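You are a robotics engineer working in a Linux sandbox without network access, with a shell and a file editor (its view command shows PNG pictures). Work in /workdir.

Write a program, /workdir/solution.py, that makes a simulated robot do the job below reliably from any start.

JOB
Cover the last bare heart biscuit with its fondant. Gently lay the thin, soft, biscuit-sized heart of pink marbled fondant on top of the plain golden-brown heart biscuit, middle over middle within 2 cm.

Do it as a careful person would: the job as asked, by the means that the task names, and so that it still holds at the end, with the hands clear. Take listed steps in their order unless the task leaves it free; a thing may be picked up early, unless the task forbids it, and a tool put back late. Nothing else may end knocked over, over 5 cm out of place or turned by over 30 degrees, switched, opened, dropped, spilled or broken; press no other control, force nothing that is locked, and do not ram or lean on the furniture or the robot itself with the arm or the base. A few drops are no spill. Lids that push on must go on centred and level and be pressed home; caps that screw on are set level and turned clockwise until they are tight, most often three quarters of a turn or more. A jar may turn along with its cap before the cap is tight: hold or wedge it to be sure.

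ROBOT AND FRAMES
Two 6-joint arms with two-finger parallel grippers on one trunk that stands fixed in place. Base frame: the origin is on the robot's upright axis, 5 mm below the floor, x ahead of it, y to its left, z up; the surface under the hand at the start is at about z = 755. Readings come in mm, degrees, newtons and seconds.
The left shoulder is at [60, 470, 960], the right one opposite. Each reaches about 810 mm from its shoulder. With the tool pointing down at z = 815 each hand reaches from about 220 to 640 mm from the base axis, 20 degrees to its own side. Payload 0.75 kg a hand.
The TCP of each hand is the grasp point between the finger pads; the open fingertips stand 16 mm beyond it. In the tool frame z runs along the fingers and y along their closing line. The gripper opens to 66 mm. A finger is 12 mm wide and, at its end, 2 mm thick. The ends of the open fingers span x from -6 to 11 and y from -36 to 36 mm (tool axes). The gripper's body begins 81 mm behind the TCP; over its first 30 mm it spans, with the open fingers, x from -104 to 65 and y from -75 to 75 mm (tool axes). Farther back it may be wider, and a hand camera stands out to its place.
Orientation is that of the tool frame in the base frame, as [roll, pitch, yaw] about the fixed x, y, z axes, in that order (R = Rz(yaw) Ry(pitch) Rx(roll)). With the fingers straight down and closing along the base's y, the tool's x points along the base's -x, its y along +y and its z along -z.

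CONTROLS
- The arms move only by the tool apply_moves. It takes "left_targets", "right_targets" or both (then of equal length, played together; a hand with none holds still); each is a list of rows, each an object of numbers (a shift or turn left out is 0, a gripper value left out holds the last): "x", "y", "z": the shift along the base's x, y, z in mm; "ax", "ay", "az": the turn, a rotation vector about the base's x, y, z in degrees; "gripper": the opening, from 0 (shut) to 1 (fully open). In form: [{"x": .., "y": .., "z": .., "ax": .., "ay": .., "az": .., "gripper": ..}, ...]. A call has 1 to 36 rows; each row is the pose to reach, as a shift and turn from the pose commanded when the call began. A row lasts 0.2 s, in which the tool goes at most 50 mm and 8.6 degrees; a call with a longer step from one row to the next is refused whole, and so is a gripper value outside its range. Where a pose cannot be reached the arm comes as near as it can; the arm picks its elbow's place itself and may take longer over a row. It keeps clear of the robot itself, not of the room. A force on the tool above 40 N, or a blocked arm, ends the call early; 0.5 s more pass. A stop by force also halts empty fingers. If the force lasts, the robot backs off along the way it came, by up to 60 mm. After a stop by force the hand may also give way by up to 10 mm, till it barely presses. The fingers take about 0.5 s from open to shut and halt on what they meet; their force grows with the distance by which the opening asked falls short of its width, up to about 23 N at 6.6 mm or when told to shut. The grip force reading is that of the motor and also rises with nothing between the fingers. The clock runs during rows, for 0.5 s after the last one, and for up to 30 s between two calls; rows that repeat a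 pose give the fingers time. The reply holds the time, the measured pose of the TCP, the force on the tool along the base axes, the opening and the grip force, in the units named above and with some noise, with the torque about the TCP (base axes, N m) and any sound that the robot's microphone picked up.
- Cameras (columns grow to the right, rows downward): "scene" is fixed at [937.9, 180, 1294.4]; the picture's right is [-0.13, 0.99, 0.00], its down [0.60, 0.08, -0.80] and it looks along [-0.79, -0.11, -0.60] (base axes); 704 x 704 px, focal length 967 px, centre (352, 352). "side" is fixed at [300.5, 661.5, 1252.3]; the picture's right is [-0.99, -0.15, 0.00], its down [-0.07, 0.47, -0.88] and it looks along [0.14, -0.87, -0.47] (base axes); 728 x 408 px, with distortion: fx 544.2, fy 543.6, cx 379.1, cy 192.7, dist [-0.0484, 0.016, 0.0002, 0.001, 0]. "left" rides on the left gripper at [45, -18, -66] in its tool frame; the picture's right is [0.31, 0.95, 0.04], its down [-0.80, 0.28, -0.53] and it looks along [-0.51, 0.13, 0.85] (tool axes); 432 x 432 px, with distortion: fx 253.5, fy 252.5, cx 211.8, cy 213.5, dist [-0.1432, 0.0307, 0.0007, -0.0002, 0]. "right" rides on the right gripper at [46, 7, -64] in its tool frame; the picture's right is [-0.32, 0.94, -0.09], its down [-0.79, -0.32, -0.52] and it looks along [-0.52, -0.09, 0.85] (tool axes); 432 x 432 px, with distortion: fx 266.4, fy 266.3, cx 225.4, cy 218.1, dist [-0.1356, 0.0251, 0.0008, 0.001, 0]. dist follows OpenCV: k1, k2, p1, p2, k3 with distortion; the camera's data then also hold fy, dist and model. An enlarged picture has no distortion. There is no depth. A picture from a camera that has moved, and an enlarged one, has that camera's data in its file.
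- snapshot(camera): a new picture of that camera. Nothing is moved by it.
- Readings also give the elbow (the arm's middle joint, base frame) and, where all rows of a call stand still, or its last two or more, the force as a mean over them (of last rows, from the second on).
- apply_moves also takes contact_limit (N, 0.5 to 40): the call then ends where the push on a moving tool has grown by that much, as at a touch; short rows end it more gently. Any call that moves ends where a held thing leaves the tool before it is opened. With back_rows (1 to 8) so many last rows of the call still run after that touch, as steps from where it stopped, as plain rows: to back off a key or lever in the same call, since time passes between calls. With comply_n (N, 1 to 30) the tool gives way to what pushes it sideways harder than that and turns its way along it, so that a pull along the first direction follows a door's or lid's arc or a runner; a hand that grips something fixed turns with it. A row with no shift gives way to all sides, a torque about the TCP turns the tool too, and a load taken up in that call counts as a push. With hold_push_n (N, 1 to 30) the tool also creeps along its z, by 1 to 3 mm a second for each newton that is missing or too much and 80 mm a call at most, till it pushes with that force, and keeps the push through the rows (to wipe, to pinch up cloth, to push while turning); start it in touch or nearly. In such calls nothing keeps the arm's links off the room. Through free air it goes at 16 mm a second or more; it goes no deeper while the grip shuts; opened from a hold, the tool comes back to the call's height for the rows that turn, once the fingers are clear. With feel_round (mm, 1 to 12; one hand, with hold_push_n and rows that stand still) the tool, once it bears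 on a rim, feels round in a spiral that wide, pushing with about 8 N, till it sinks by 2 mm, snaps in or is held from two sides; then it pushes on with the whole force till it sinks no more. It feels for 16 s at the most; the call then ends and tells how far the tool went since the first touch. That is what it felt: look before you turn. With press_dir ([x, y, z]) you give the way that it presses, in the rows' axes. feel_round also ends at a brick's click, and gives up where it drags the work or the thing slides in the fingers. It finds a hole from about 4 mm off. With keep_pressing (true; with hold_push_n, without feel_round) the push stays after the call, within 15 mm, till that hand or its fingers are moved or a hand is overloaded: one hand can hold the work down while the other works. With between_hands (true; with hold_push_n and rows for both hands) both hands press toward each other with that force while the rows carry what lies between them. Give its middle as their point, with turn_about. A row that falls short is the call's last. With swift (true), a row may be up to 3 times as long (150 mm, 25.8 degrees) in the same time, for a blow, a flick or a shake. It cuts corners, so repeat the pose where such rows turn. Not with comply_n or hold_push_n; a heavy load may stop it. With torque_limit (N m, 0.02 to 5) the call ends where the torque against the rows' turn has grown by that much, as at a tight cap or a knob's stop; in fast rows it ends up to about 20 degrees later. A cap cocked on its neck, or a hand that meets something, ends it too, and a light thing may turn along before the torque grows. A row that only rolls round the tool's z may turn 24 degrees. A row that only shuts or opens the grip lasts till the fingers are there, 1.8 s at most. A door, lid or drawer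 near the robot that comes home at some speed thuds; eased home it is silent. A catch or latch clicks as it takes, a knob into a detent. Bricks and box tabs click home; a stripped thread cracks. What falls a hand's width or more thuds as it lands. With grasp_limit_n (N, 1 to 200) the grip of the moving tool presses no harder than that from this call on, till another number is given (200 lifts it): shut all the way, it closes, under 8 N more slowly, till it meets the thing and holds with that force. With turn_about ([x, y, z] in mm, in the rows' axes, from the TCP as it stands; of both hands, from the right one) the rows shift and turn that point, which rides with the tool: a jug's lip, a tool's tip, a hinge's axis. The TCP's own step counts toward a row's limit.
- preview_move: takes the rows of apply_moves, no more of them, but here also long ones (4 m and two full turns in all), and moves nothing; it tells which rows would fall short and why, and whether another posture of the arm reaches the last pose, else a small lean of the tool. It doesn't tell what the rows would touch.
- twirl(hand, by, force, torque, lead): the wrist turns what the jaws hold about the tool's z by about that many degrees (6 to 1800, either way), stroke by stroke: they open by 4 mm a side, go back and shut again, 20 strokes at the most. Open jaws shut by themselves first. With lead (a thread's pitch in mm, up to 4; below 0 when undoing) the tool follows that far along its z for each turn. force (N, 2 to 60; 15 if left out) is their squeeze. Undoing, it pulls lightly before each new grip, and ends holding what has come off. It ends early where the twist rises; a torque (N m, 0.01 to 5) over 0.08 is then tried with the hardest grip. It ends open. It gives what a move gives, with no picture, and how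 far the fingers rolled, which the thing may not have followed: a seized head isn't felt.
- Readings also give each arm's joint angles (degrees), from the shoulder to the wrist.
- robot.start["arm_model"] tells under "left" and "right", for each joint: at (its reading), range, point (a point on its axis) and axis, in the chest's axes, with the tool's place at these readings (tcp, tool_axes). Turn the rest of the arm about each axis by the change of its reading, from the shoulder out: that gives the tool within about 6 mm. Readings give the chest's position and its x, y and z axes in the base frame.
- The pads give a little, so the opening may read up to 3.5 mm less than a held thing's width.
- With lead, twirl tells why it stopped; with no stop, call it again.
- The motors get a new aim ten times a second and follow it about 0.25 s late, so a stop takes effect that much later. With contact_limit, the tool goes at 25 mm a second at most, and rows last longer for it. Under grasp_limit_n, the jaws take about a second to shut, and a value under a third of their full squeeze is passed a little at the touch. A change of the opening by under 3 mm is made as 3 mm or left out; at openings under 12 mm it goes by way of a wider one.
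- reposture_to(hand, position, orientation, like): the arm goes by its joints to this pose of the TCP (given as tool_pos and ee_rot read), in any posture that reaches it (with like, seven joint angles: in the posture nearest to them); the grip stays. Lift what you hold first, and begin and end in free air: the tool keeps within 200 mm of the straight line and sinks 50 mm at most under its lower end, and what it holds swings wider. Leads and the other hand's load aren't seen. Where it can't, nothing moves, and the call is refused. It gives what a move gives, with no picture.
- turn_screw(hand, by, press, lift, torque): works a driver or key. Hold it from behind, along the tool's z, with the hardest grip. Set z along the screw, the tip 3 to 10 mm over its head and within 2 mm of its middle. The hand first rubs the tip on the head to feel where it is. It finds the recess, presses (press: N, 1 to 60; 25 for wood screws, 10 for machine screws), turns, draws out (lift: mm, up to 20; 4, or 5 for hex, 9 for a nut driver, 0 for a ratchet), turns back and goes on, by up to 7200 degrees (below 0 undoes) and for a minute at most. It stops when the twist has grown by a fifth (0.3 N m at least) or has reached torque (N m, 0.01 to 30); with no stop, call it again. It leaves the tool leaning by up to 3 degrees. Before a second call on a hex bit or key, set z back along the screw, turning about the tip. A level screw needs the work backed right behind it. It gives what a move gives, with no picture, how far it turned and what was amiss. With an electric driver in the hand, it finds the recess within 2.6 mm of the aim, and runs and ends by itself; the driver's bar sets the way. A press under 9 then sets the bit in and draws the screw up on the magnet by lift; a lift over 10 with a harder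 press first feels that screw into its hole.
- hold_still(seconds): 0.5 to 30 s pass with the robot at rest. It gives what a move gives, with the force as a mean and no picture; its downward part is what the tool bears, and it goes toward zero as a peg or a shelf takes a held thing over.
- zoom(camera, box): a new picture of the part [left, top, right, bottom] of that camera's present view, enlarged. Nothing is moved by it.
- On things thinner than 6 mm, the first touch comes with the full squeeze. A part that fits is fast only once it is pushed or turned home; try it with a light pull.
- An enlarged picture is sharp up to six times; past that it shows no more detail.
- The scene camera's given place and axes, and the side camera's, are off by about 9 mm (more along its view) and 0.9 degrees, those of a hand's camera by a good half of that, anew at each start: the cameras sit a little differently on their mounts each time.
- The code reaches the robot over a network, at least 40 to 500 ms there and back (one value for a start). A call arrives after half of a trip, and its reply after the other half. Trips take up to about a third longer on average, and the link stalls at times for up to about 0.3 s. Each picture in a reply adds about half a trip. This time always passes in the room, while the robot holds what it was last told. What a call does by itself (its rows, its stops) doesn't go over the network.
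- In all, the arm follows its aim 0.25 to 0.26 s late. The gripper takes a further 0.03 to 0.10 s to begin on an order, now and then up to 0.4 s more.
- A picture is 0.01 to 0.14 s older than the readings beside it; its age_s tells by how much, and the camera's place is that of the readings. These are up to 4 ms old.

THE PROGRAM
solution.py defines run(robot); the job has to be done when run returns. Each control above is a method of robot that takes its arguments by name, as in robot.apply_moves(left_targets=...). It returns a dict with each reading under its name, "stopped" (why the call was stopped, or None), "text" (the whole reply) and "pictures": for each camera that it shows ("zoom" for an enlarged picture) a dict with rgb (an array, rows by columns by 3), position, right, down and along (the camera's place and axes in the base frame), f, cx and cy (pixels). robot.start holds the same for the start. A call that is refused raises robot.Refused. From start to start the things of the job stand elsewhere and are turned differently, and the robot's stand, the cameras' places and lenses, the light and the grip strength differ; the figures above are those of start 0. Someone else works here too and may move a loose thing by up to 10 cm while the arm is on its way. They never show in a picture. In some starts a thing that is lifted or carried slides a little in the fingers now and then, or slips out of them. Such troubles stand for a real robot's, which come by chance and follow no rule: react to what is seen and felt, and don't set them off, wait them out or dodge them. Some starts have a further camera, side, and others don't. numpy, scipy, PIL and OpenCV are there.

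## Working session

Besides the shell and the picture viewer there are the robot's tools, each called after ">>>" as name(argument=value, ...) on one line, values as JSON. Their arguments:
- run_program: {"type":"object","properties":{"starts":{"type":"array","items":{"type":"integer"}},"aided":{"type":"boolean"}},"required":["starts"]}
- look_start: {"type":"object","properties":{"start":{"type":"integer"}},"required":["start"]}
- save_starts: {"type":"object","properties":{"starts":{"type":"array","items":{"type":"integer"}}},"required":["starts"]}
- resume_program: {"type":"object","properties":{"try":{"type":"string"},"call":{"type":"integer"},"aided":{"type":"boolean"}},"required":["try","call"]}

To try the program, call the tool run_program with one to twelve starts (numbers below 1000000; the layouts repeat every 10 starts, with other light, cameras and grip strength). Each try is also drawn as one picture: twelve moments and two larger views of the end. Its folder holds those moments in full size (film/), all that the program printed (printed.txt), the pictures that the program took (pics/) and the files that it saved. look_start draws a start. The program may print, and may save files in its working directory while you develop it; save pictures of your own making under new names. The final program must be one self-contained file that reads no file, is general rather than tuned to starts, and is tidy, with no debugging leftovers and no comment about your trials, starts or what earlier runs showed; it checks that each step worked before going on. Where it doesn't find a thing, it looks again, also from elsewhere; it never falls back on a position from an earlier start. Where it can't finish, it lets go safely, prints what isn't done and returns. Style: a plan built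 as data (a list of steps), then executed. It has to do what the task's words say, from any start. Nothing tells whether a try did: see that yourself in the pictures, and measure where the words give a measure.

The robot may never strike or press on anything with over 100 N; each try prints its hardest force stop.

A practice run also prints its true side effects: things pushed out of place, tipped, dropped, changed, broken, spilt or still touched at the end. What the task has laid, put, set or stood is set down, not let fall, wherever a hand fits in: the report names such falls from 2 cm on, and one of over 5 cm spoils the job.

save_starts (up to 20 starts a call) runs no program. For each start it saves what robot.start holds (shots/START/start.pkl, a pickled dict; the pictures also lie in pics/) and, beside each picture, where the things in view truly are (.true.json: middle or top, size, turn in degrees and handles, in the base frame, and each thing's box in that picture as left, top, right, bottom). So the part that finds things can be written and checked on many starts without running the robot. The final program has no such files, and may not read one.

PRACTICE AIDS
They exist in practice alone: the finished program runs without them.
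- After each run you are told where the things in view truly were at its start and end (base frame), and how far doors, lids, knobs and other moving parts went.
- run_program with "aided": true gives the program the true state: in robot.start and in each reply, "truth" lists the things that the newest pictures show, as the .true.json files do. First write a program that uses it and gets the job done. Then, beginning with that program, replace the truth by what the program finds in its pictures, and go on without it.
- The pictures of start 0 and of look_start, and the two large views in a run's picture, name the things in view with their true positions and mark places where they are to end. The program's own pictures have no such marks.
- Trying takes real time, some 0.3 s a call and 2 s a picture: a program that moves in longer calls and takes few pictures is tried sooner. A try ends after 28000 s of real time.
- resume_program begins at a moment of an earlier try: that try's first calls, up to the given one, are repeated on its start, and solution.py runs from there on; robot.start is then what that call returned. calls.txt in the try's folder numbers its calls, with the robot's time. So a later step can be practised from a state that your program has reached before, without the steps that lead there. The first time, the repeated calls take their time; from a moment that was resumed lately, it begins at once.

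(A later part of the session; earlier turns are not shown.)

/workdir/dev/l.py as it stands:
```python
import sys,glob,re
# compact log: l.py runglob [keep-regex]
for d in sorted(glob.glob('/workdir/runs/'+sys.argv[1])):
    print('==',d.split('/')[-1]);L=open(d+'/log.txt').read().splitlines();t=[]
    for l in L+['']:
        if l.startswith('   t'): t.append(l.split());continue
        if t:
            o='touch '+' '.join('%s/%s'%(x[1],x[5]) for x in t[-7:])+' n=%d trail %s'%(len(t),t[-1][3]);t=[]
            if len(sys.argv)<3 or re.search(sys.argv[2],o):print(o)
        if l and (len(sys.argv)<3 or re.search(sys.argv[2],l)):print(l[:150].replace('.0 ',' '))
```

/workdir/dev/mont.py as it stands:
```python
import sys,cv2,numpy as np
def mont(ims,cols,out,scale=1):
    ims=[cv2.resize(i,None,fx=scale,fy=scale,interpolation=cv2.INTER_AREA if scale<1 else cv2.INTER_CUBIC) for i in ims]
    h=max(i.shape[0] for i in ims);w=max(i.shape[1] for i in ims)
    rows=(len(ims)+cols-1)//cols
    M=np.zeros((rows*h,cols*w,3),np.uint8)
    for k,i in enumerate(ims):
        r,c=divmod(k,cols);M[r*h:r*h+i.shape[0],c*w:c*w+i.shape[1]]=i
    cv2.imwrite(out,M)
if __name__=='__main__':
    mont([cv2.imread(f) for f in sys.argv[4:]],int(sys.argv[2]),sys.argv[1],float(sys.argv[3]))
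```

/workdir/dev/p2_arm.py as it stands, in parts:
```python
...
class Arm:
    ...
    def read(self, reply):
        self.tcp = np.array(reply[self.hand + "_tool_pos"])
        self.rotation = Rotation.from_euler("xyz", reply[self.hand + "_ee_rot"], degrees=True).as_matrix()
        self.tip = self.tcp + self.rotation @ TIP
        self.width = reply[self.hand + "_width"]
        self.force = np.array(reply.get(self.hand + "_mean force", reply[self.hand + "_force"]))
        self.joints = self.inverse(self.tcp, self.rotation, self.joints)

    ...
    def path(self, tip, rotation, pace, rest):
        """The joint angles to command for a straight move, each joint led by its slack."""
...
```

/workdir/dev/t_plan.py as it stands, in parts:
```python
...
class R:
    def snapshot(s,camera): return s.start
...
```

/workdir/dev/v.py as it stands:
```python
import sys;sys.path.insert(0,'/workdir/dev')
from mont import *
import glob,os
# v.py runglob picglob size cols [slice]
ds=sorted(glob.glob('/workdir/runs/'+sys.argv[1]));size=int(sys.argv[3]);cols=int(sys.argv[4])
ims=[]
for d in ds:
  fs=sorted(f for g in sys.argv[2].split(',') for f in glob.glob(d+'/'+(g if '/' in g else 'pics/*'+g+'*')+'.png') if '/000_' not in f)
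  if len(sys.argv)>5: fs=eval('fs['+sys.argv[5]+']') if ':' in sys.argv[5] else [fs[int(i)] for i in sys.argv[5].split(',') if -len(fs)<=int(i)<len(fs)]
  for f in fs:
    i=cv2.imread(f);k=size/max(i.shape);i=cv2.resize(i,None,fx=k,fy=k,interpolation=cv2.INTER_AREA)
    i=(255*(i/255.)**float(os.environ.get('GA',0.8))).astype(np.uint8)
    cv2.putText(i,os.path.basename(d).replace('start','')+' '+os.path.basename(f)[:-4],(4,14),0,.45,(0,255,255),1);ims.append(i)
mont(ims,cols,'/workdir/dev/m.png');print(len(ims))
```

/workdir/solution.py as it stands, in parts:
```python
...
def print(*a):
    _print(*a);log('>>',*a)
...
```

>>> run_program(starts=[10,12,14,16,17,19], aided=true)

```text
start 10: the program ran to its end; ended at 129 s after 81 calls; force stops 0; side effects: none; picture: runs/014_start10/film.png
truly, at the start (base frame, mm): fondant heart middle [559.0, 58.0, 764.0]; plain heart biscuit middle [483.0, 80.0, 776.0], turned -9.0 degrees; teddy bear biscuit middle [461.0, 272.0, 776.0], turned 96.0 degrees; teddy bear biscuit middle [422.0, 223.0, 776.0], turned 96.0 degrees; teddy bear biscuit middle [510.0, 229.0, 776.0], turned 96.0 degrees; water pot middle [342.0, 269.0, 772.0], turned 98.0 degrees; teddy bear biscuit middle [468.0, 182.0, 776.0], turned 96.0 degrees; cooling rack middle [445.0, 164.0, 764.0], turned 49.0 degrees; water brush middle [408.0, 429.0, 760.0], turned 52.0 degrees; lustre dust pot middle [526.0, 408.0, 761.0], turned 152.0 degrees; teddy bear biscuit middle [591.0, 233.0, 776.0], turned 96.0 degrees; phone stand arm middle [413.0, -254.0, 1211.0], turned to 0.0 degrees (shut 0.0, open 170.0); phone stand middle [426.0, -168.0, 977.0], turned 19.0 degrees; stitching wheel middle [293.0, -69.0, 760.0],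 turned -85.0 degrees; toothed wheel middle [286.0, 2.0, 759.0], turned to -0.0 degrees (shut 0.0, open 360.0); dusting brush middle [603.0, 397.0, 760.0], turned 108.0 degrees
truly, at the end (base frame, mm): fondant heart middle [490.0, 84.0, 782.0]; plain heart biscuit middle [484.0, 80.0, 776.0], turned -9.0 degrees; cooling rack middle [445.0, 164.0, 764.0], turned 49.0 degrees; teddy bear biscuit middle [468.0, 182.0, 776.0], turned 96.0 degrees; teddy bear biscuit middle [510.0, 229.0, 776.0], turned 96.0 degrees; teddy bear biscuit middle [422.0, 223.0, 776.0], turned 96.0 degrees; fondant board middle [633.0, 24.0, 759.0], turned 33.0 degrees; teddy bear biscuit middle [591.0, 233.0, 776.0], turned 96.0 degrees; teddy bear biscuit middle [461.0, 272.0, 776.0], turned 96.0 degrees; phone stand arm middle [413.0, -254.0, 1211.0], turned to 0.0 degrees (shut 0.0, open 170.0); phone stand middle [426.0, -168.0, 977.0], turned 19.0 degrees; toothed wheel middle [286.0, 2.0, 759.0], turned to -0.0 degrees (shut 0.0, open 360.0); phone clamp middle [393.0, -358.0, 1204.0], slid to -0.0 (shut 0.0, open 26.0); water pot middle [342.0, 269.0, 772.0], turned 98.0 degrees; stitching wheel middle [293.0, -69.0, 760.0], turned -85.0 degrees; teddy bear cutter middle [660.0, -172.0, 763.0], turned 61.0 degrees
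truly, parts that move: phone stand arm turns from 0 (shut) to 170 (open) degrees: 0 at the start, 0 to 0 on the way, 0 at the end; toothed wheel turns from 0 (shut) to 360 (open) degrees: -0 at the start, -0 to -0 on the way, -0 at the end; phone clamp slides from 0 (shut) to 26 (open) mm: -0 at the start, -0 to -0 on the way, -0 at the end
Done: the fondant lies on the biscuit.

start 12: the program ran to its end; ended at 159 s after 100 calls; force stops 0; side effects: none; picture: runs/014_start12/film.png
truly, at the start (base frame, mm): fondant heart middle [575.0, -98.0, 761.0]; plain heart biscuit middle [440.0, -65.0, 773.0], turned 49.0 degrees; phone stand middle [414.0, -280.0, 979.0], turned 3.0 degrees; phone stand arm middle [377.0, -361.0, 1219.0], turned to 0.0 degrees (shut 0.0, open 170.0); stitching wheel middle [279.0, -145.0, 757.0], turned -89.0 degrees; toothed wheel middle [279.0, -73.0, 756.0], turned to -0.0 degrees (shut 0.0, open 360.0); water pot middle [405.0, 144.0, 769.0], turned 75.0 degrees; teddy bear biscuit middle [466.0, 87.0, 773.0], turned 86.0 degrees; cooling rack middle [479.0, 25.0, 761.0], turned 40.0 degrees; teddy bear biscuit middle [505.0, 40.0, 773.0], turned 86.0 degrees; teddy bear biscuit middle [512.0, 130.0, 773.0], turned 86.0 degrees; water brush middle [446.0, 222.0, 757.0], turned 14.0 degrees; ball tool middle [560.0, -390.0, 757.0], turned 82.0 degrees; fondant smoother middle [477.0, -466.0, 776.0], turned 108.0 degrees; teddy bear biscuit middle [554.0, 79.0, 773.0], turned 86.0 degrees; fondant board middle [643.0, -143.0, 756.0], turned 24.0 degrees
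truly, at the end (base frame, mm): fondant heart middle [431.0, -74.0, 777.0]; plain heart biscuit middle [442.0, -61.0, 773.0], turned 49.0 degrees; cooling rack middle [479.0, 25.0, 761.0], turned 40.0 degrees; phone stand middle [414.0, -280.0, 979.0], turned 3.0 degrees; teddy bear biscuit middle [505.0, 40.0, 773.0], turned 86.0 degrees; toothed wheel middle [279.0, -73.0, 756.0], turned to -0.0 degrees (shut 0.0, open 360.0); stitching wheel middle [279.0, -145.0, 757.0], turned -89.0 degrees; teddy bear biscuit middle [466.0, 87.0, 773.0], turned 86.0 degrees; teddy bear biscuit middle [554.0, 79.0, 773.0], turned 86.0 degrees; fondant board middle [643.0, -143.0, 756.0], turned 24.0 degrees; teddy bear biscuit middle [512.0, 130.0, 773.0], turned 86.0 degrees; water pot middle [405.0, 144.0, 769.0], turned 75.0 degrees; teddy bear biscuit middle [635.0, 70.0, 773.0], turned 86.0 degrees; water brush middle [446.0, 222.0, 757.0], turned 14.0 degrees; ball tool middle [560.0, -390.0, 757.0], turned 82.0 degrees; teddy bear cutter middle [680.0, -341.0, 760.0], turned 89.0 degrees
truly, parts that move: phone stand arm turns from 0 (shut) to 170 (open) degrees: 0 at the start, 0 to 0 on the way, 0 at the end; toothed wheel turns from 0 (shut) to 360 (open) degrees: -0 at the start, -0 to -0 on the way, -0 at the end
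Couldn't line the fondant up with the biscuit: the biscuit isn't where it was
Done: the fondant lies on the biscuit.

start 14: the program ran to its end; ended at 169 s after 132 calls; force stops 0; side effects: none; picture: runs/014_start14/film.png
truly, at the start (base frame, mm): fondant heart middle [581.0, 9.0, 756.0]; plain heart biscuit middle [500.0, 38.0, 769.0], turned 18.0 degrees; phone stand middle [458.0, -186.0, 957.0], turned 20.0 degrees; water pot middle [323.0, 214.0, 764.0], turned 94.0 degrees; teddy bear biscuit middle [444.0, 175.0, 769.0], turned 96.0 degrees; stitching wheel middle [315.0, -112.0, 753.0], turned -66.0 degrees; teddy bear biscuit middle [483.0, 224.0, 769.0], turned 96.0 degrees; toothed wheel middle [287.0, -47.0, 752.0], turned to -0.0 degrees (shut 0.0, open 360.0); teddy bear biscuit middle [490.0, 134.0, 769.0], turned 96.0 degrees; cooling rack middle [467.0, 115.0, 757.0], turned 49.0 degrees; teddy bear biscuit middle [532.0, 181.0, 769.0], turned 96.0 degrees; water brush middle [466.0, 354.0, 752.0], turned 4.0 degrees; teddy bear biscuit middle [613.0, 185.0, 769.0], turned 96.0 degrees; dusting brush middle [637.0, 364.0, 752.0], turned 120.0 degrees; fondant smoother middle [538.0, -357.0, 772.0], turned 101.0 degrees; fondant board middle [655.0, -25.0, 751.0], turned 33.0 degrees
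truly, at the end (base frame, mm): fondant heart middle [500.0, 43.0, 774.0]; plain heart biscuit middle [500.0, 36.0, 769.0], turned 22.0 degrees; cooling rack middle [467.0, 115.0, 757.0], turned 49.0 degrees; teddy bear biscuit middle [490.0, 134.0, 769.0], turned 96.0 degrees; teddy bear biscuit middle [532.0, 181.0, 769.0], turned 96.0 degrees; teddy bear biscuit middle [444.0, 175.0, 769.0], turned 96.0 degrees; fondant board middle [655.0, -25.0, 751.0], turned 33.0 degrees; phone stand middle [458.0, -186.0, 957.0], turned 20.0 degrees; teddy bear biscuit middle [613.0, 185.0, 769.0], turned 96.0 degrees; teddy bear biscuit middle [483.0, 224.0, 769.0], turned 96.0 degrees; toothed wheel middle [287.0, -47.0, 752.0], turned to -0.0 degrees (shut 0.0, open 360.0); stitching wheel middle [315.0, -112.0, 753.0], turned -66.0 degrees; water pot middle [323.0, 214.0, 764.0], turned 94.0 degrees; water brush middle [466.0, 354.0, 752.0], turned 4.0 degrees; heart cutter middle [778.0, -144.0, 758.0], turned 102.0 degrees; teddy bear cutter middle [756.0, -204.0, 756.0], turned 100.0 degrees
truly, parts that move: toothed wheel turns from 0 (shut) to 360 (open) degrees: -0 at the start, -0 to -0 on the way, -0 at the end
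Couldn't check that it lies middle over middle: the fondant isn't middle over middle on the biscuit
Done: the fondant lies on the biscuit.

start 16: the program ran to its end; ended at 179 s after 131 calls; force stops 3, the hardest at 40 N; side effects: none; picture: runs/014_start16/film.png
truly, at the start (base frame, mm): fondant heart middle [588.0, -14.0, 765.0]; plain heart biscuit middle [448.0, -19.0, 777.0], turned -146.0 degrees; phone stand middle [436.0, -210.0, 973.0], turned -9.0 degrees; teddy bear biscuit middle [469.0, 165.0, 777.0], turned 89.0 degrees; water pot middle [399.0, 228.0, 773.0], turned 110.0 degrees; cooling rack middle [486.0, 103.0, 765.0], turned 43.0 degrees; teddy bear biscuit middle [510.0, 119.0, 777.0], turned 89.0 degrees; teddy bear biscuit middle [513.0, 210.0, 777.0], turned 89.0 degrees; stitching wheel middle [319.0, -82.0, 761.0], turned -79.0 degrees; teddy bear biscuit middle [557.0, 162.0, 777.0], turned 89.0 degrees; toothed wheel middle [305.0, -12.0, 760.0], turned to -0.0 degrees (shut 0.0, open 360.0); phone stand arm middle [387.0, -279.0, 1203.0], turned to 0.0 degrees (shut 0.0, open 170.0); water brush middle [469.0, 317.0, 761.0], turned 11.0 degrees; teddy bear biscuit middle [638.0, 157.0, 777.0], turned 89.0 degrees; fondant smoother middle [525.0, -372.0, 780.0], turned 85.0 degrees; fondant board middle [657.0, -56.0, 760.0], turned 27.0 degrees
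truly, at the end (base frame, mm): fondant heart middle [439.0, -25.0, 782.0]; plain heart biscuit middle [445.0, -20.0, 777.0], turned -146.0 degrees; cooling rack middle [486.0, 103.0, 765.0], turned 43.0 degrees; phone stand middle [436.0, -210.0, 973.0], turned -9.0 degrees; stitching wheel middle [319.0, -82.0, 761.0], turned -79.0 degrees; toothed wheel middle [305.0, -12.0, 760.0], turned to -0.0 degrees (shut 0.0, open 360.0); teddy bear biscuit middle [510.0, 119.0, 777.0], turned 89.0 degrees; teddy bear biscuit middle [469.0, 165.0, 777.0], turned 89.0 degrees; teddy bear biscuit middle [557.0, 162.0, 777.0], turned 89.0 degrees; fondant board middle [657.0, -56.0, 760.0], turned 27.0 degrees; teddy bear biscuit middle [513.0, 210.0, 777.0], turned 89.0 degrees; water pot middle [399.0, 228.0, 773.0], turned 110.0 degrees; teddy bear biscuit middle [638.0, 157.0, 777.0], turned 89.0 degrees; water brush middle [469.0, 317.0, 761.0], turned 11.0 degrees; phone stand arm middle [387.0, -279.0, 1203.0], turned to 0.0 degrees (shut 0.0, open 170.0); fondant smoother middle [525.0, -372.0, 780.0], turned 85.0 degrees
truly, parts that move: toothed wheel turns from 0 (shut) to 360 (open) degrees: -0 at the start, -0 to -0 on the way, -0 at the end; phone stand arm turns from 0 (shut) to 170 (open) degrees: 0 at the start, 0 to 0 on the way, 0 at the end
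Couldn't check that it lies middle over middle: the fondant isn't middle over middle on the biscuit
Done: the fondant lies on the biscuit.

start 17: the program ran to its end; ended at 286 s after 209 calls; force stops 0; side effects: none; picture: runs/014_start17/film.png
truly, at the start (base frame, mm): fondant heart middle [585.0, -33.0, 753.0]; plain heart biscuit middle [491.0, -16.0, 766.0], turned 53.0 degrees; water pot middle [378.0, 176.0, 761.0], turned 88.0 degrees; phone stand arm middle [388.0, -320.0, 1188.0], turned to 0.0 degrees (shut 0.0, open 170.0); teddy bear biscuit middle [472.0, 150.0, 766.0], turned 88.0 degrees; teddy bear biscuit middle [517.0, 193.0, 766.0], turned 88.0 degrees; cooling rack middle [487.0, 87.0, 754.0], turned 41.0 degrees; teddy bear biscuit middle [512.0, 103.0, 766.0], turned 88.0 degrees; phone stand middle [427.0, -245.0, 960.0], turned -1.0 degrees; phone clamp middle [336.0, -408.0, 1181.0], slid to -0.0 (shut 0.0, open 25.0); teddy bear biscuit middle [560.0, 143.0, 766.0], turned 88.0 degrees; water brush middle [519.0, 339.0, 749.0], turned 33.0 degrees; toothed wheel middle [288.0, -6.0, 748.0], turned to -0.0 degrees (shut 0.0, open 360.0); stitching wheel middle [299.0, -76.0, 749.0], turned -81.0 degrees; teddy bear biscuit middle [641.0, 136.0, 766.0], turned 88.0 degrees; lustre dust pot middle [640.0, 346.0, 750.0], turned 90.0 degrees
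truly, at the end (base frame, mm): fondant heart middle [496.0, -99.0, 757.0]; plain heart biscuit middle [494.0, -16.0, 766.0], turned 53.0 degrees; phone stand middle [427.0, -245.0, 960.0], turned -1.0 degrees; cooling rack middle [487.0, 88.0, 754.0], turned 41.0 degrees; fondant board middle [656.0, -76.0, 748.0], turned 25.0 degrees; teddy bear biscuit middle [512.0, 103.0, 766.0], turned 88.0 degrees; stitching wheel middle [299.0, -76.0, 749.0], turned -81.0 degrees; toothed wheel middle [288.0, -6.0, 748.0], turned to -0.0 degrees (shut 0.0, open 360.0); teddy bear biscuit middle [472.0, 150.0, 766.0], turned 88.0 degrees; teddy bear biscuit middle [560.0, 143.0, 766.0], turned 88.0 degrees; water pot middle [378.0, 176.0, 761.0], turned 88.0 degrees; teddy bear cutter middle [675.0, -268.0, 753.0], turned 58.0 degrees; teddy bear biscuit middle [641.0, 136.0, 766.0], turned 88.0 degrees; teddy bear biscuit middle [517.0, 193.0, 766.0], turned 88.0 degrees; heart cutter middle [765.0, -214.0, 755.0], turned 93.0 degrees; ball tool middle [581.0, -378.0, 750.0], turned 96.0 degrees
truly, parts that move: phone stand arm turns from 0 (shut) to 170 (open) degrees: 0 at the start, 0 to 0 on the way, 0 at the end; phone clamp slides from 0 (shut) to 25 (open) mm: -0 at the start, -0 to -0 on the way, -0 at the end; toothed wheel turns from 0 (shut) to 360 (open) degrees: -0 at the start, -0 to -0 on the way, -0 at the end
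Couldn't check that it lies middle over middle: the fondant isn't middle over middle on the biscuit
Couldn't check that it lies middle over middle: the fondant isn't seen on the biscuit
Couldn't line the fondant up with the biscuit: the biscuit isn't where it was
Not done: sight the biscuit; line the fondant up with the biscuit; lay the fondant on the biscuit; check that it lies middle over middle; take the hand away

start 19: the program ran to its end; ended at 112 s after 69 calls; force stops 0; side effects: none; picture: runs/014_start19/film.png
truly, at the start (base frame, mm): fondant heart middle [560.0, -25.0, 757.0]; plain heart biscuit middle [441.0, 10.0, 769.0], turned -179.0 degrees; phone stand middle [390.0, -259.0, 955.0], turned 28.0 degrees; stitching wheel middle [292.0, -116.0, 753.0], turned -62.0 degrees; phone stand arm middle [391.0, -340.0, 1175.0], turned to 0.0 degrees (shut 0.0, open 170.0); water pot middle [349.0, 179.0, 764.0], turned 128.0 degrees; toothed wheel middle [259.0, -52.0, 752.0], turned to -0.0 degrees (shut 0.0, open 360.0); teddy bear biscuit middle [430.0, 145.0, 769.0], turned 93.0 degrees; cooling rack middle [450.0, 85.0, 757.0], turned 47.0 degrees; teddy bear biscuit middle [474.0, 102.0, 769.0], turned 93.0 degrees; teddy bear biscuit middle [470.0, 193.0, 769.0], turned 93.0 degrees; teddy bear biscuit middle [518.0, 148.0, 769.0], turned 93.0 degrees; phone clamp middle [388.0, -439.0, 1168.0], slid to -0.0 (shut 0.0, open 24.0); water brush middle [430.0, 317.0, 753.0], turned 16.0 degrees; teddy bear biscuit middle [599.0, 149.0, 769.0], turned 93.0 degrees; fondant smoother middle [496.0, -391.0, 772.0], turned 88.0 degrees
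truly, at the end (base frame, mm): fondant heart middle [442.0, 6.0, 774.0]; plain heart biscuit middle [440.0, 9.0, 769.0], turned -179.0 degrees; cooling rack middle [451.0, 85.0, 757.0], turned 47.0 degrees; teddy bear biscuit middle [474.0, 102.0, 769.0], turned 93.0 degrees; teddy bear biscuit middle [430.0, 145.0, 769.0], turned 93.0 degrees; teddy bear biscuit middle [518.0, 148.0, 769.0], turned 93.0 degrees; teddy bear biscuit middle [470.0, 193.0, 769.0], turned 93.0 degrees; water pot middle [349.0, 179.0, 764.0], turned 128.0 degrees; toothed wheel middle [259.0, -52.0, 752.0], turned to -0.0 degrees (shut 0.0, open 360.0); stitching wheel middle [292.0, -116.0, 753.0], turned -62.0 degrees; teddy bear biscuit middle [599.0, 149.0, 769.0], turned 93.0 degrees; fondant board middle [633.0, -62.0, 751.0], turned 31.0 degrees; phone stand middle [390.0, -259.0, 955.0], turned 28.0 degrees; water brush middle [430.0, 317.0, 753.0], turned 16.0 degrees; teddy bear cutter middle [684.0, -229.0, 756.0], turned 84.0 degrees; heart cutter middle [756.0, -209.0, 758.0], turned 67.0 degrees
truly, parts that move: phone stand arm turns from 0 (shut) to 170 (open) degrees: 0 at the start, 0 to 0 on the way, 0 at the end; toothed wheel turns from 0 (shut) to 360 (open) degrees: -0 at the start, -0 to -0 on the way, -0 at the end; phone clamp slides from 0 (shut) to 24 (open) mm: -0 at the start, -0 to -0 on the way, -0 at the end
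Done: the fondant lies on the biscuit.
```

```bash
cd /workdir && python3 dev/v.py '014_*' zoom 220 7 0,1,2,3,-3,-2,-1; python3 dev/l.py '014_*' 'pinched|SPY|RESULT|askew|>>|track|^B' | cut -c1-135 | sed 's/TRUE //' | awk '/^==/{n=0} n++<13'
```

```text
42
== 014_start10
pinched [-0.5 1.9 0.0] 0.00 lean 18.9 twist 135.4
SPY lifted ((561 56 814.0) 826 804.0)(483 80 776.0) tip [562.3 60.5 812.0]
B None [0.6 -1.2 3.4]
B None [-0 2.6 -0.9]
B None [2.1 -2.3 3.3]
B ([490.1 92.1 777.9] -85.7 0.58 0.95 [9.2 -1 3.4]) [-0.6 2.6 -2.7]
askew 0 tilt 0 lean 18.9 roll -96.7
SPY rolled [-0.6 -1.5 5.3] ((492 93 814.0) 826 803.0)(483 80 776.0) tip [496.1 96.7 819.3]
track [0.8 -3 0.0] 0.57 0.00
SPY down [-1.4 1.2 3.0] ((488 86 782.0) 792 780.0)(483 80 776.0) tip [491.4 90.8 783.4]
SPY open ((491 83 782.0) 790 781.0)(483 80 776.0) tip [490.5 91.1 783.6]
RESULT miss 7.5 [6.5 3.7 2.5] shift [0 1.5 0.0] 0.24 0.00 yaw 11.9 agree 0.34 area 2584.0
== 014_start12
pinched [-1.3 3.9 0.0] 0.00 lean 26 twist 110.4
SPY lifted ((569 -98 804.0) 821 789.0)(440 -65 773.0) tip [566.6 -108.7 817.7]
B ([444.9 -79.5 784.5] -28.4 0.72 0.83 [22.3 -36.7 5.7]) [4.1 5.7 -3.2]
B ([432.7 -69 779.4] -26.8 0.86 1.00 [-12.2 10.5 0.7]) [-1.2 -0.8 7.2]
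askew 0 tilt 16 lean 12 roll -158.0
SPY rolled [-1 -0.4 -5.2] ((416 -56 798.0) 816 785.0)(440 -65 773.0) tip [424.2 -58.5 810.2]
track [21 -6.8 0.0] 0.90 -0.00
>> Couldn't line the fondant up with the biscuit: the biscuit isn't where it was
B ([444.4 -81.1 790.3] -25.3 0.69 1.00 [11.7 -12.1 11.5]) [0.1 0.8 -2.0]
askew 0 tilt 20 lean 9.9 roll -79.0
SPY rolled [0.2 1.3 8.3] ((426 -64 820.0) 840 806.0)(440 -65 773.0) tip [436.7 -66.7 834.5]
track [9.8 2.2 0.0] 0.79 0.02
== 014_start14
pinched [-0.7 3.5 -0.0] 0.00 lean 35 twist 136.1
SPY lifted ((584 3 812.0) 821 801.0)(500 38 769.0) tip [586.2 1.8 819.5]
B ([504.6 38 766.4] -61.5 0.89 0.92 [12.3 -3.9 -8.0]) [3 1.5 0.9]
askew 0 tilt 28 lean 25.5 roll -127.7
SPY rolled [0.7 -0.7 4.6] ((497 44 800.0) 818 786.0)(500 38 769.0) tip [494.5 50.6 807.0]
track [-5.2 1.5 0.0] 0.65 0.00
SPY down [1.6 -4.2 4.4] ((504 34 777.0) 788 775.0)(500 38 769.0) tip [503.9 37.4 773.3]
SPY open ((502 35 776.0) 784 773.0)(497 39 769.0) tip [511.9 36.3 777.8]
RESULT miss 30.8 [-30.6 3.6 2.5] shift [-1.5 0.8 0.0] 0.64 0.00 yaw 15.7 agree 0.78 area 2497.8
>> Couldn't check that it lies middle over middle: the fondant isn't middle over middle on the biscuit
pinched [1.2 1.1 -0.0] 4.5 lean 10.7 twist -91.6
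SPY lifted ((465 43 797.0) 810 787.0)(500 37 769.0) tip [468.4 40.3 806.4]
== 014_start16
pinched [-4.4 -3.8 -0.0] 0.00 lean 50.8 twist 76.5
SPY lifted ((585 -11 812.0) 820 805.0)(448 -19 777.0) tip [610.5 -37.3 812.4]
B ([451.2 -39.4 778.1] 142.7 0.75 0.83 [-4.9 -6.3 -1.2]) [1.7 1.2 6.5]
askew 0 tilt 4 lean 48.3 roll 75.9
SPY rolled [-1.5 1.2 3.2] ((421 -6 810.0) 818 801.0)(448 -19 777.0) tip [439.9 -34.9 817.2]
track [6.8 -12 0.0] 0.20 0.02
SPY down [1.4 0 4.9] ((446 -21 783.0) 787 781.0)(448 -19 777.0) tip [465.2 -50.5 785.4]
SPY open ((443 -29 782.0) 787 780.0)(448 -19 777.0) tip [466.1 -47.9 786.5]
RESULT miss 23.7 [4.3 -23.3 2.5] shift [-2.2 -2.2 0.0] 0.48 0.01 yaw -163.9 agree 0.73 area 2470.8
>> Couldn't check that it lies middle over middle: the fondant isn't middle over middle on the biscuit
pinched [0.5 -1.5 0.0] 0.30 lean 10.2 twist -44.1
SPY lifted ((443 -42 806.0) 816 798.0)(449 -19 777.0) tip [444.3 -55.4 812.1]
== 014_start17
pinched [-0.8 1.3 0.0] 0.10 lean 30.5 twist 80.8
SPY lifted ((587 -41 800.0) 814 784.0)(491 -16 766.0) tip [580.3 -43.1 808.1]
B ([497.8 -28.4 773.0] -17.4 0.67 0.91 [6.2 -25.4 6.2]) [-2.8 -0 0.7]
askew 0 tilt 36 lean 9.7 roll -121.4
SPY rolled [2.6 1.3 2.3] ((467 -22 800.0) 826 794.0)(491 -16 766.0) tip [476.5 -30.3 811.3]
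track [3.8 12.8 0.0] 0.88 0.00
SPY down [1.9 -0.1 1.5] ((488 -10 775.0) 792 770.0)(491 -16 766.0) tip [503.2 -14.3 777.0]
SPY open ((490 11 775.0) 796 770.0)(491 -16 766.0) tip [503.3 -5.5 778.7]
RESULT miss 24.4 [-0.3 24.4 2.5] shift [-1.5 -2.2 0.0] 0.62 0.00 yaw -7.5 agree 0.61 area 2394.8
>> Couldn't check that it lies middle over middle: the fondant isn't middle over middle on the biscuit
pinched [-1 0.5 0.0] 0.00 lean 16.4 twist -151.4
SPY lifted ((501 7 795.0) 820 774.0)(493 -16 766.0) tip [498.4 -4 803.5]
== 014_start19
pinched [-5.3 -3.4 -0.0] 0.00 lean 31.3 twist 80.5
SPY lifted ((566 -20 810.0) 819 802.0)(441 10 769.0) tip [571 -20.4 811.5]
B ([439.3 4.5 767.1] 103.3 1.00 1.00 [8.7 -6.5 -3.6]) [-1.1 -0.7 4.1]
askew 0 tilt 24 lean 31.3 roll 129.0
SPY rolled [0.2 0.2 -0.4] ((425 0.00 798.0) 809 790.0)(441 10 769.0) tip [427.2 -6.3 802.8]
track [2.2 2.2 0.0] 0.50 0.01
SPY down [1.3 0.1 5.0] ((444 8 775.0) 781 774.0)(441 10 769.0) tip [447.1 2.3 774.6]
SPY open ((443 8 775.0) 782 773.0)(440 9 769.0) tip [455.9 5.4 778.9]
RESULT miss 8.8 [6.5 -6 2.5] shift [-2.2 -1.5 0.0] 0.24 0.00 yaw -162.7 agree 0.68 area 2545.2
>> Done: the fondant lies on the biscuit.
SPY pressed ((442 6 774.0) 778 773.0)(440 9 769.0) tip [439.9 2.4 773.0]
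```

View /workdir/dev/m.png

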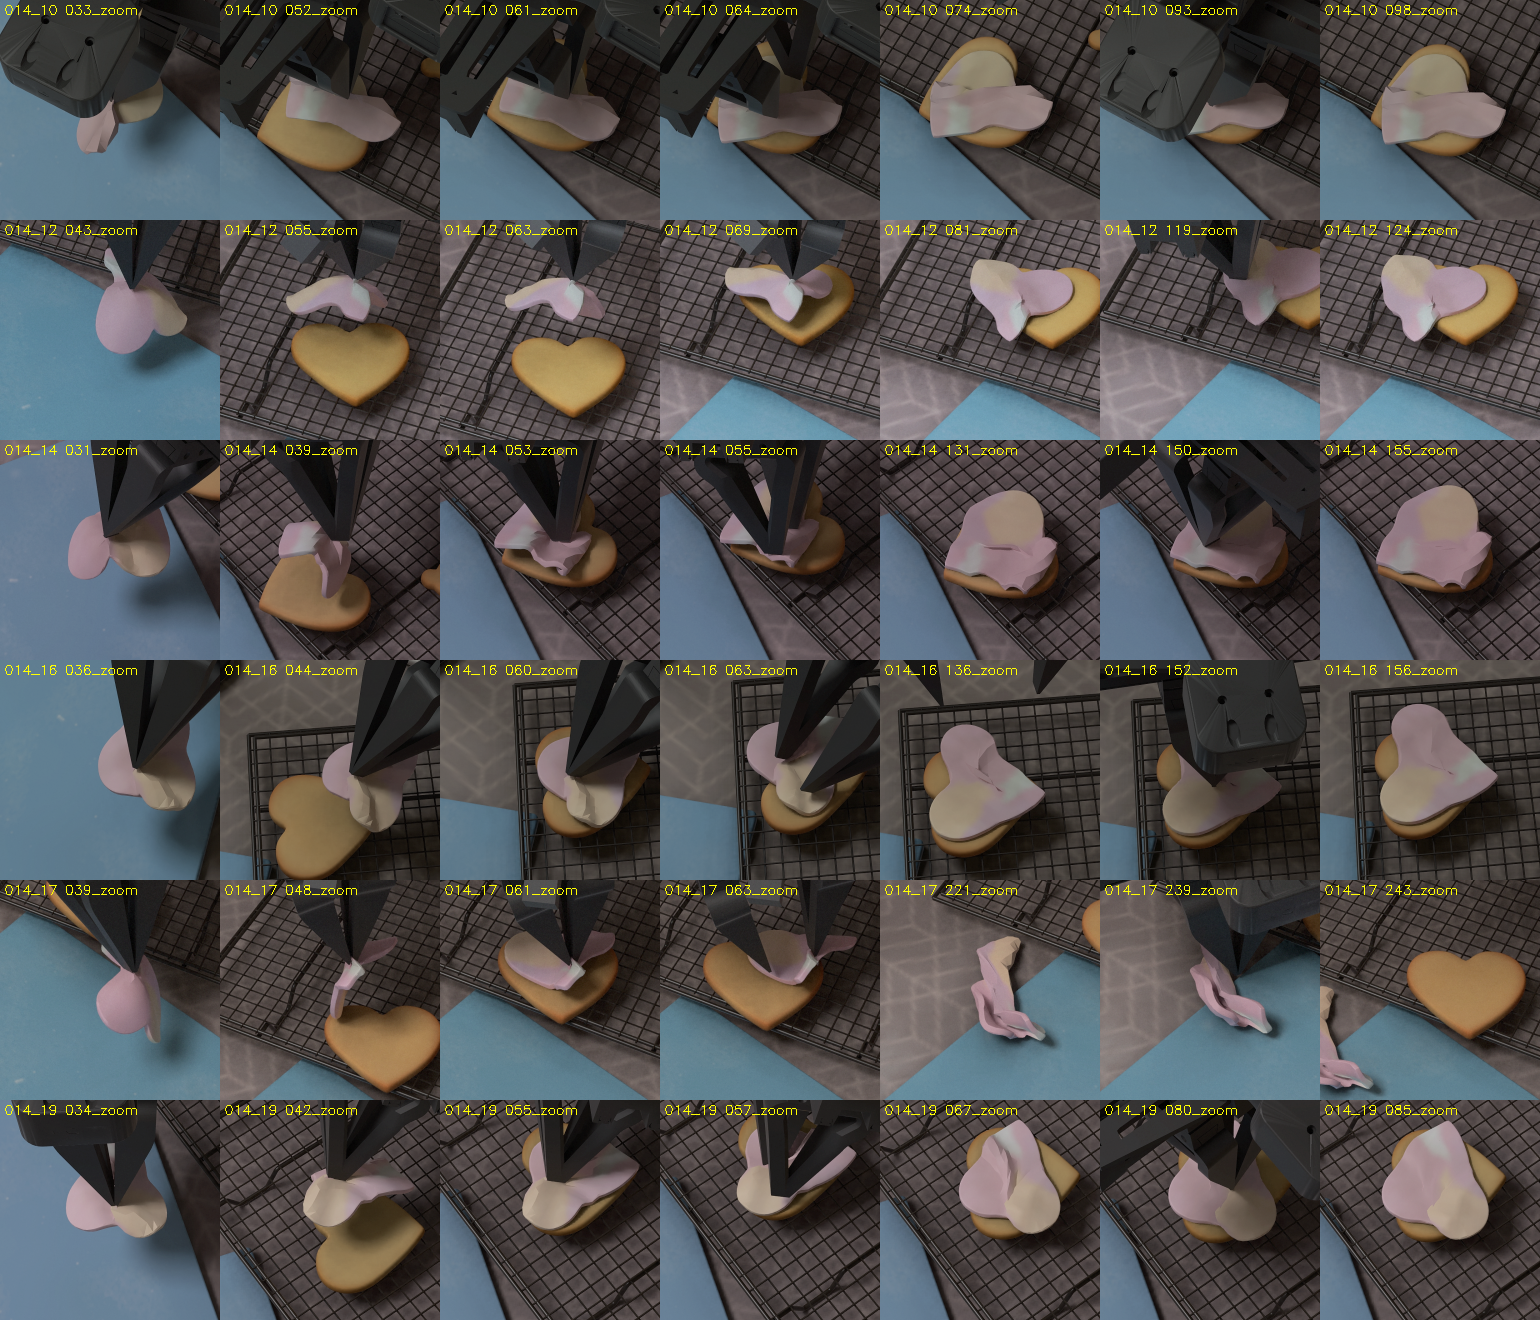

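```bash
cd /workdir && python3 - <<'E'
import sys;sys.path.insert(0,'dev')
from mont import *
fs=['014_start14/pics/053_zoom','014_start16/pics/060_zoom','014_start17/pics/061_zoom','014_start14/pics/055_zoom','014_start16/pics/063_zoom','014_start17/pics/063_zoom']
mont([cv2.resize((255*(cv2.imread('runs/'+f+'.png')[90:570,110:590]/255.)**.6).astype(np.uint8),(440,440)) for f in fs],3,'dev/m.png')
E
python3 dev/l.py '014_start12' 'SPY|RESULT' | tail -4 | cut -c1-140; for s in 14 16 17; do grep -n zoom runs/014_start$s/calls.txt | head -4 | tr '\n' ' '; echo; done; grep -A3 -m1 release runs/014_start14/moves.txt | cut -c1-60
```

```text
SPY down [-3.7 -3.4 4.9] TRUE ((437 -72 787.0) 802 778.0)(440 -65 773.0) tip [450.7 -78.2 797.6]
SPY open TRUE ((429 -77 779.0) 789 771.0)(440 -65 773.0) tip [446.7 -81.8 798.3]
RESULT miss 15.7 [-10.6 -11.5 2.5] shift [1.5 -4.5 0.0] 0.39 0.02 yaw -19.2 agree 0.71 area 2180.5
SPY pressed TRUE ((431 -74 777.0) 784 772.0)(442 -61 773.0) tip [423.9 -98 770.6]
26:26 36.1 s zoom 32:32 48.5 s zoom 44:44 61.8 s zoom 46:46 63.5 s zoom 
29:29 42.8 s zoom 35:35 55.9 s zoom 49:49 73.1 s zoom 51:51 75.0 s zoom 
32:32 44.8 s zoom 38:38 57.8 s zoom 49:49 71.0 s zoom 51:51 72.8 s zoom 
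l release 5 [511.9 36.3 777.8] F [-20.1 23.7 5.5] 31.6 q [64
l release 8 [513.4 39.8 795.2] F [-1.9 1.7 -8.5] 8.9 q [63.7
l inspect 8 [474.2 36.8 833.2] F [18.6 -24.2 -4.7] 30.9 q [5
l travel 29 [464.4 47.3 864.6] F [16.7 -18.6 -2.4] 25.1 q [4
```

View /workdir/dev/m.png

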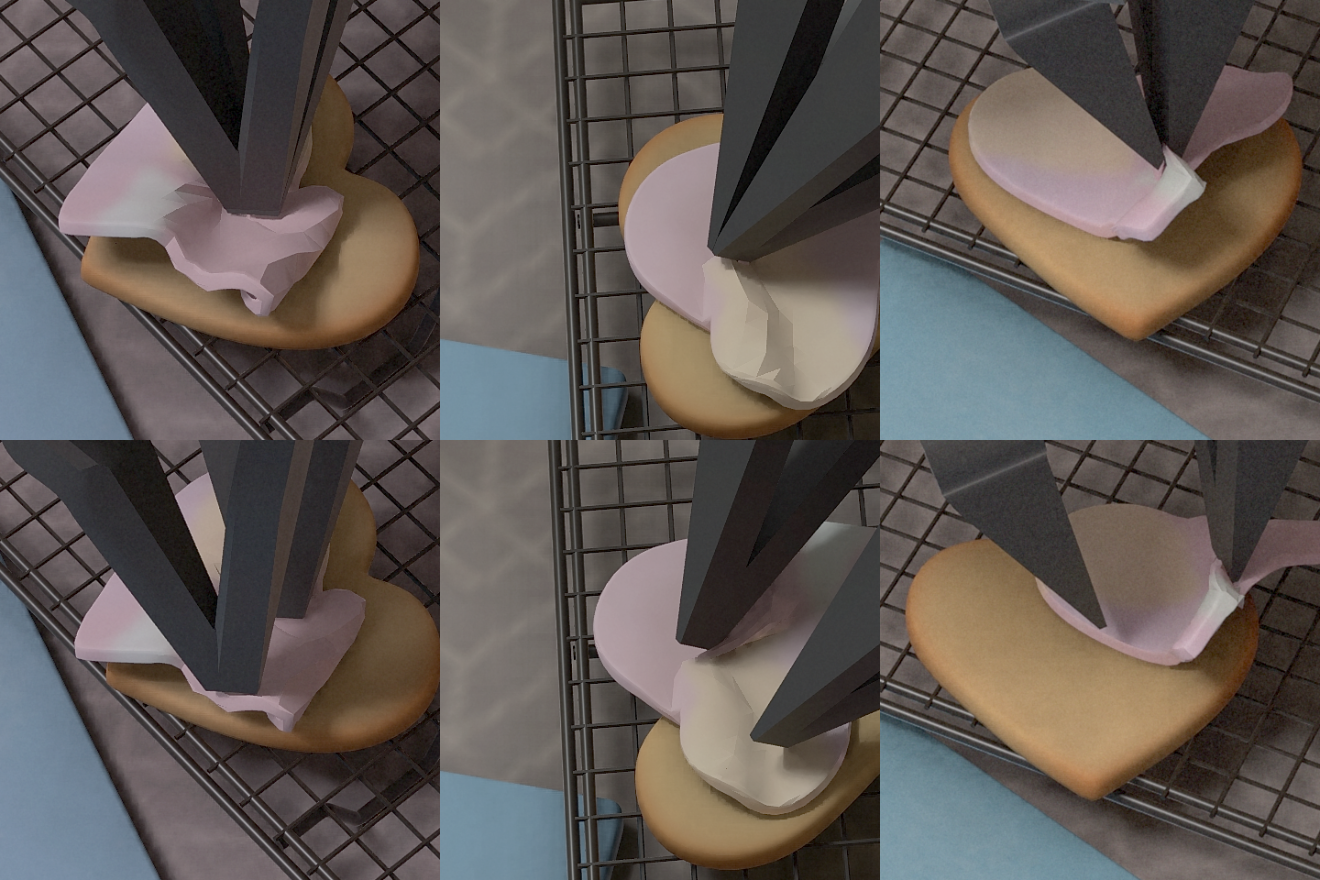

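```bash
cd /workdir && cat > dev/r0.py <<'E'
import numpy as np
def setup(robot):
    s=robot.start;h='left' if s['left_tool_pos'][2]<s['right_tool_pos'][2] else 'right'
    return h
def run(robot):
    r=robot.apply_moves(left_targets=[{}]);robot.start.update(r);h=setup(robot)
    p=robot.snapshot(camera='scene');v=p['pictures']['scene']
    T=lambda r,n:[x for x in r['truth'] if x['name']==n][0]
    P=np.array(T(p,'plain heart biscuit')['centre'])+[0,0,15];d=P-v['position']
    z=d@v['along'];u=v['cx']+v['f']*(d@v['right'])/z;w=v['cy']+v['f']*(d@v['down'])/z;k=60*v['f']/z
    def go(rows,tag='',spy=True,**o):
        r=robot.apply_moves(**{h+'_targets':rows},**o)
        if spy:
            q=robot.zoom(camera='scene',box=[int(u-k),int(w-k),int(u+k),int(w+k)])
            print(tag,np.round(r[h+'_tool_pos']),'w',r[h+'_width'],'Fz',r[h+'_force'][2],T(q,'fondant heart')['centre'],T(q,'fondant heart')['top_z'],T(q,'plain heart biscuit')['centre'][:2])
    script(go)
E
cat > dev/r1.py <<'E'
def script(go):
    go([{'gripper':8/66}]*5,'open8')
    for i in range(5): go([{'z':2*(j+1)} for j in range(5)],'up')
    go([{}]*20,'wait')
E
cat dev/r0.py dev/r1.py > solution.py
```

```text
(no output)
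```

>>> resume_program(try="014_start17", call=48, aided=true)

```text
start 17: the program ran to its end; ended at 88 s after 16 calls; force stops 0; side effects: none; picture: runs/015_start17/film.png
truly, at the start (base frame, mm): fondant heart middle [585.0, -33.0, 753.0]; plain heart biscuit middle [491.0, -16.0, 766.0], turned 53.0 degrees; water pot middle [378.0, 176.0, 761.0], turned 88.0 degrees; phone stand arm middle [388.0, -320.0, 1188.0], turned to 0.0 degrees (shut 0.0, open 170.0); teddy bear biscuit middle [472.0, 150.0, 766.0], turned 88.0 degrees; teddy bear biscuit middle [517.0, 193.0, 766.0], turned 88.0 degrees; cooling rack middle [487.0, 87.0, 754.0], turned 41.0 degrees; teddy bear biscuit middle [512.0, 103.0, 766.0], turned 88.0 degrees; phone stand middle [427.0, -245.0, 960.0], turned -1.0 degrees; phone clamp middle [336.0, -408.0, 1181.0], slid to -0.0 (shut 0.0, open 25.0); teddy bear biscuit middle [560.0, 143.0, 766.0], turned 88.0 degrees; water brush middle [519.0, 339.0, 749.0], turned 33.0 degrees; toothed wheel middle [288.0, -6.0, 748.0], turned to -0.0 degrees (shut 0.0, open 360.0); stitching wheel middle [299.0, -76.0, 749.0], turned -81.0 degrees; teddy bear biscuit middle [641.0, 136.0, 766.0], turned 88.0 degrees; lustre dust pot middle [640.0, 346.0, 750.0], turned 90.0 degrees
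truly, at the end (base frame, mm): fondant heart middle [486.0, -9.0, 772.0]; plain heart biscuit middle [491.0, -16.0, 766.0], turned 53.0 degrees; cooling rack middle [487.0, 87.0, 754.0], turned 41.0 degrees; teddy bear biscuit middle [512.0, 103.0, 766.0], turned 88.0 degrees; teddy bear biscuit middle [472.0, 150.0, 766.0], turned 88.0 degrees; teddy bear biscuit middle [560.0, 143.0, 766.0], turned 88.0 degrees; fondant board middle [654.0, -77.0, 748.0], turned 25.0 degrees; stitching wheel middle [299.0, -76.0, 749.0], turned -81.0 degrees; toothed wheel middle [288.0, -6.0, 748.0], turned to -0.0 degrees (shut 0.0, open 360.0); teddy bear biscuit middle [517.0, 193.0, 766.0], turned 88.0 degrees; teddy bear biscuit middle [641.0, 136.0, 766.0], turned 88.0 degrees; water pot middle [378.0, 176.0, 761.0], turned 88.0 degrees; phone stand middle [427.0, -245.0, 960.0], turned -1.0 degrees; teddy bear cutter middle [675.0, -268.0, 753.0], turned 58.0 degrees; heart cutter middle [765.0, -214.0, 755.0], turned 93.0 degrees; water brush middle [519.0, 339.0, 749.0], turned 33.0 degrees
truly, parts that move: phone stand arm turns from 0 (shut) to 170 (open) degrees: 0 at the start, 0 to 0 on the way, 0 at the end; phone clamp slides from 0 (shut) to 25 (open) mm: -0 at the start, -0 to -0 on the way, -0 at the end; toothed wheel turns from 0 (shut) to 360 (open) degrees: -0 at the start, -0 to -0 on the way, -0 at the end
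open8 [494. -16. 790.] w 8.0 Fz 2.5 [487.0, -8.0, 773.0] 789.0 [491.0, -16.0]
up [492. -18. 790.] w 8.0 Fz -0.6 [486.0, -9.0, 773.0] 788.0 [491.0, -16.0]
up [490. -19. 791.] w 8.0 Fz -2.7 [485.0, -9.0, 774.0] 788.0 [491.0, -16.0]
up [490. -20. 796.] w 8.0 Fz -4.8 [486.0, -9.0, 772.0] 779.0 [491.0, -16.0]
up [490. -21. 801.] w 8.0 Fz -6.6 [486.0, -9.0, 772.0] 778.0 [491.0, -16.0]
up [489. -22. 806.] w 8.0 Fz -8.7 [486.0, -9.0, 772.0] 778.0 [491.0, -16.0]
wait [489. -22. 807.] w 8.0 Fz -8.5 [486.0, -9.0, 772.0] 778.0 [491.0, -16.0]
```

>>> resume_program(try="014_start16", call=48, aided=true)

```text
start 16: the program ran to its end; ended at 90 s after 16 calls; force stops 0; side effects: none; picture: runs/016_start16/film.png
truly, at the start (base frame, mm): fondant heart middle [588.0, -14.0, 765.0]; plain heart biscuit middle [448.0, -19.0, 777.0], turned -146.0 degrees; phone stand middle [436.0, -210.0, 973.0], turned -9.0 degrees; teddy bear biscuit middle [469.0, 165.0, 777.0], turned 89.0 degrees; water pot middle [399.0, 228.0, 773.0], turned 110.0 degrees; cooling rack middle [486.0, 103.0, 765.0], turned 43.0 degrees; teddy bear biscuit middle [510.0, 119.0, 777.0], turned 89.0 degrees; teddy bear biscuit middle [513.0, 210.0, 777.0], turned 89.0 degrees; stitching wheel middle [319.0, -82.0, 761.0], turned -79.0 degrees; teddy bear biscuit middle [557.0, 162.0, 777.0], turned 89.0 degrees; toothed wheel middle [305.0, -12.0, 760.0], turned to -0.0 degrees (shut 0.0, open 360.0); phone stand arm middle [387.0, -279.0, 1203.0], turned to 0.0 degrees (shut 0.0, open 170.0); water brush middle [469.0, 317.0, 761.0], turned 11.0 degrees; teddy bear biscuit middle [638.0, 157.0, 777.0], turned 89.0 degrees; fondant smoother middle [525.0, -372.0, 780.0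], turned 85.0 degrees; fondant board middle [657.0, -56.0, 760.0], turned 27.0 degrees
truly, at the end (base frame, mm): fondant heart middle [442.0, -26.0, 783.0]; plain heart biscuit middle [448.0, -20.0, 777.0], turned -146.0 degrees; cooling rack middle [486.0, 103.0, 765.0], turned 43.0 degrees; stitching wheel middle [319.0, -82.0, 761.0], turned -79.0 degrees; toothed wheel middle [305.0, -12.0, 760.0], turned to -0.0 degrees (shut 0.0, open 360.0); teddy bear biscuit middle [510.0, 119.0, 777.0], turned 89.0 degrees; phone stand middle [436.0, -210.0, 973.0], turned -9.0 degrees; teddy bear biscuit middle [469.0, 165.0, 777.0], turned 89.0 degrees; fondant board middle [657.0, -56.0, 760.0], turned 27.0 degrees; teddy bear biscuit middle [557.0, 162.0, 777.0], turned 89.0 degrees; teddy bear biscuit middle [513.0, 210.0, 777.0], turned 89.0 degrees; water pot middle [399.0, 228.0, 773.0], turned 110.0 degrees; teddy bear biscuit middle [638.0, 157.0, 777.0], turned 89.0 degrees; water brush middle [469.0, 317.0, 761.0], turned 11.0 degrees; fondant smoother middle [525.0, -372.0, 780.0], turned 85.0 degrees; ball tool middle [605.0, -355.0, 762.0], turned 87.0 degrees
truly, parts that move: toothed wheel turns from 0 (shut) to 360 (open) degrees: -0 at the start, -0 to -0 on the way, -0 at the end; phone stand arm turns from 0 (shut) to 170 (open) degrees: 0 at the start, 0 to 0 on the way, 0 at the end
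open8 [458. -47. 801.] w 7.9 Fz 8.7 [445.0, -23.0, 782.0] 787.0 [448.0, -19.0]
up [458. -48. 801.] w 7.8 Fz 1.1 [445.0, -23.0, 782.0] 787.0 [448.0, -19.0]
up [457. -49. 801.] w 7.9 Fz -4.1 [444.0, -25.0, 783.0] 787.0 [448.0, -20.0]
up [455. -52. 802.] w 8.0 Fz -8.0 [442.0, -28.0, 783.0] 787.0 [448.0, -20.0]
up [455. -52. 810.] w 8.0 Fz -8.6 [442.0, -26.0, 783.0] 787.0 [448.0, -20.0]
up [455. -51. 822.] w 8.0 Fz -9.3 [442.0, -26.0, 783.0] 787.0 [448.0, -20.0]
wait [455. -51. 822.] w 8.0 Fz -8.6 [442.0, -26.0, 783.0] 787.0 [448.0, -20.0]
```

```bash
cd /workdir && python3 dev/v.py '01[56]_*' zoom 230 6 0,2,3,4,5,6; python3 - <<'E'
import re
for s in (14,16,17):
    L=open(f'/workdir/runs/014_start{s}/moves.txt').read().splitlines()
    i=[k for k,l in enumerate(L) if 'release' in l][0]
    print(s);print('\n'.join(re.sub(r'q \[.*?\] ','',l)[:120] for l in L[i-1:i+3]))
E
```

```text
12
14
l descend 3 [503.9 37.4 773.3] F [7.0 -9.8 6.0] 13.4 lag [-0.6 1.6 0.9 -1.9] ++-+-+ 0.00
l release 5 [511.9 36.3 777.8] F [-20.1 23.7 5.5] 31.6 lag [0.2 -0.1 1.3 -0.9] -+-+++ 24.0
l release 8 [513.4 39.8 795.2] F [-1.9 1.7 -8.5] 8.9 lag [-3.1 0.2 1.0 -1.1] ---+++ 24.0
l inspect 8 [474.2 36.8 833.2] F [18.6 -24.2 -4.7] 30.9 lag [-3.0 1.0 0.9 -1.1] +-+--- 44.2
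16
r descend 3 [465.2 -50.5 785.4] F [-8.7 -14.9 10.5] 20.2 lag [1.0 -1.2 1.1 0.2] +++--+ 0.00
r release 5 [466.1 -47.9 786.5] F [-10.5 -20.8 8.7] 24.9 lag [0.9 -1.6 1.3 0.6] ++-++- 24.0
r release 8 [464.1 -49.9 800.0] F [7.3 12.2 -9.5] 17.1 lag [-2.6 -0.5 0.8 0.6] +-+++- 24.0
r inspect 9 [417.4 -34.0 835.9] F [7.8 16.2 -7.9] 19.6 lag [-2.5 -0.3 0.8 0.4] +-++++ 44.0
17
r descend 3 [503.2 -14.3 777.0] F [4.5 5.0 5.2] 8.5 lag [-1.4 3.8 -0.2 -4.1] -++--- 0.00
r release 5 [503.3 -5.5 778.7] F [-19.6 -21.5 2.2] 29.2 lag [-3.4 7.1 -0.1 -6.1] ++--++ 23.9
r release 8 [506.3 -3.4 811.1] F [-5.9 -6.6 -3.9] 9.7 lag [-6.4 9.6 -0.3 -7.2] +---++ 23.9
r inspect 7 [470.2 -34.0 828.7] F [22.5 22.6 -3.3] 32.1 lag [-3.5 2.8 -0.2 -3.6] +-+--+ 44.0
```

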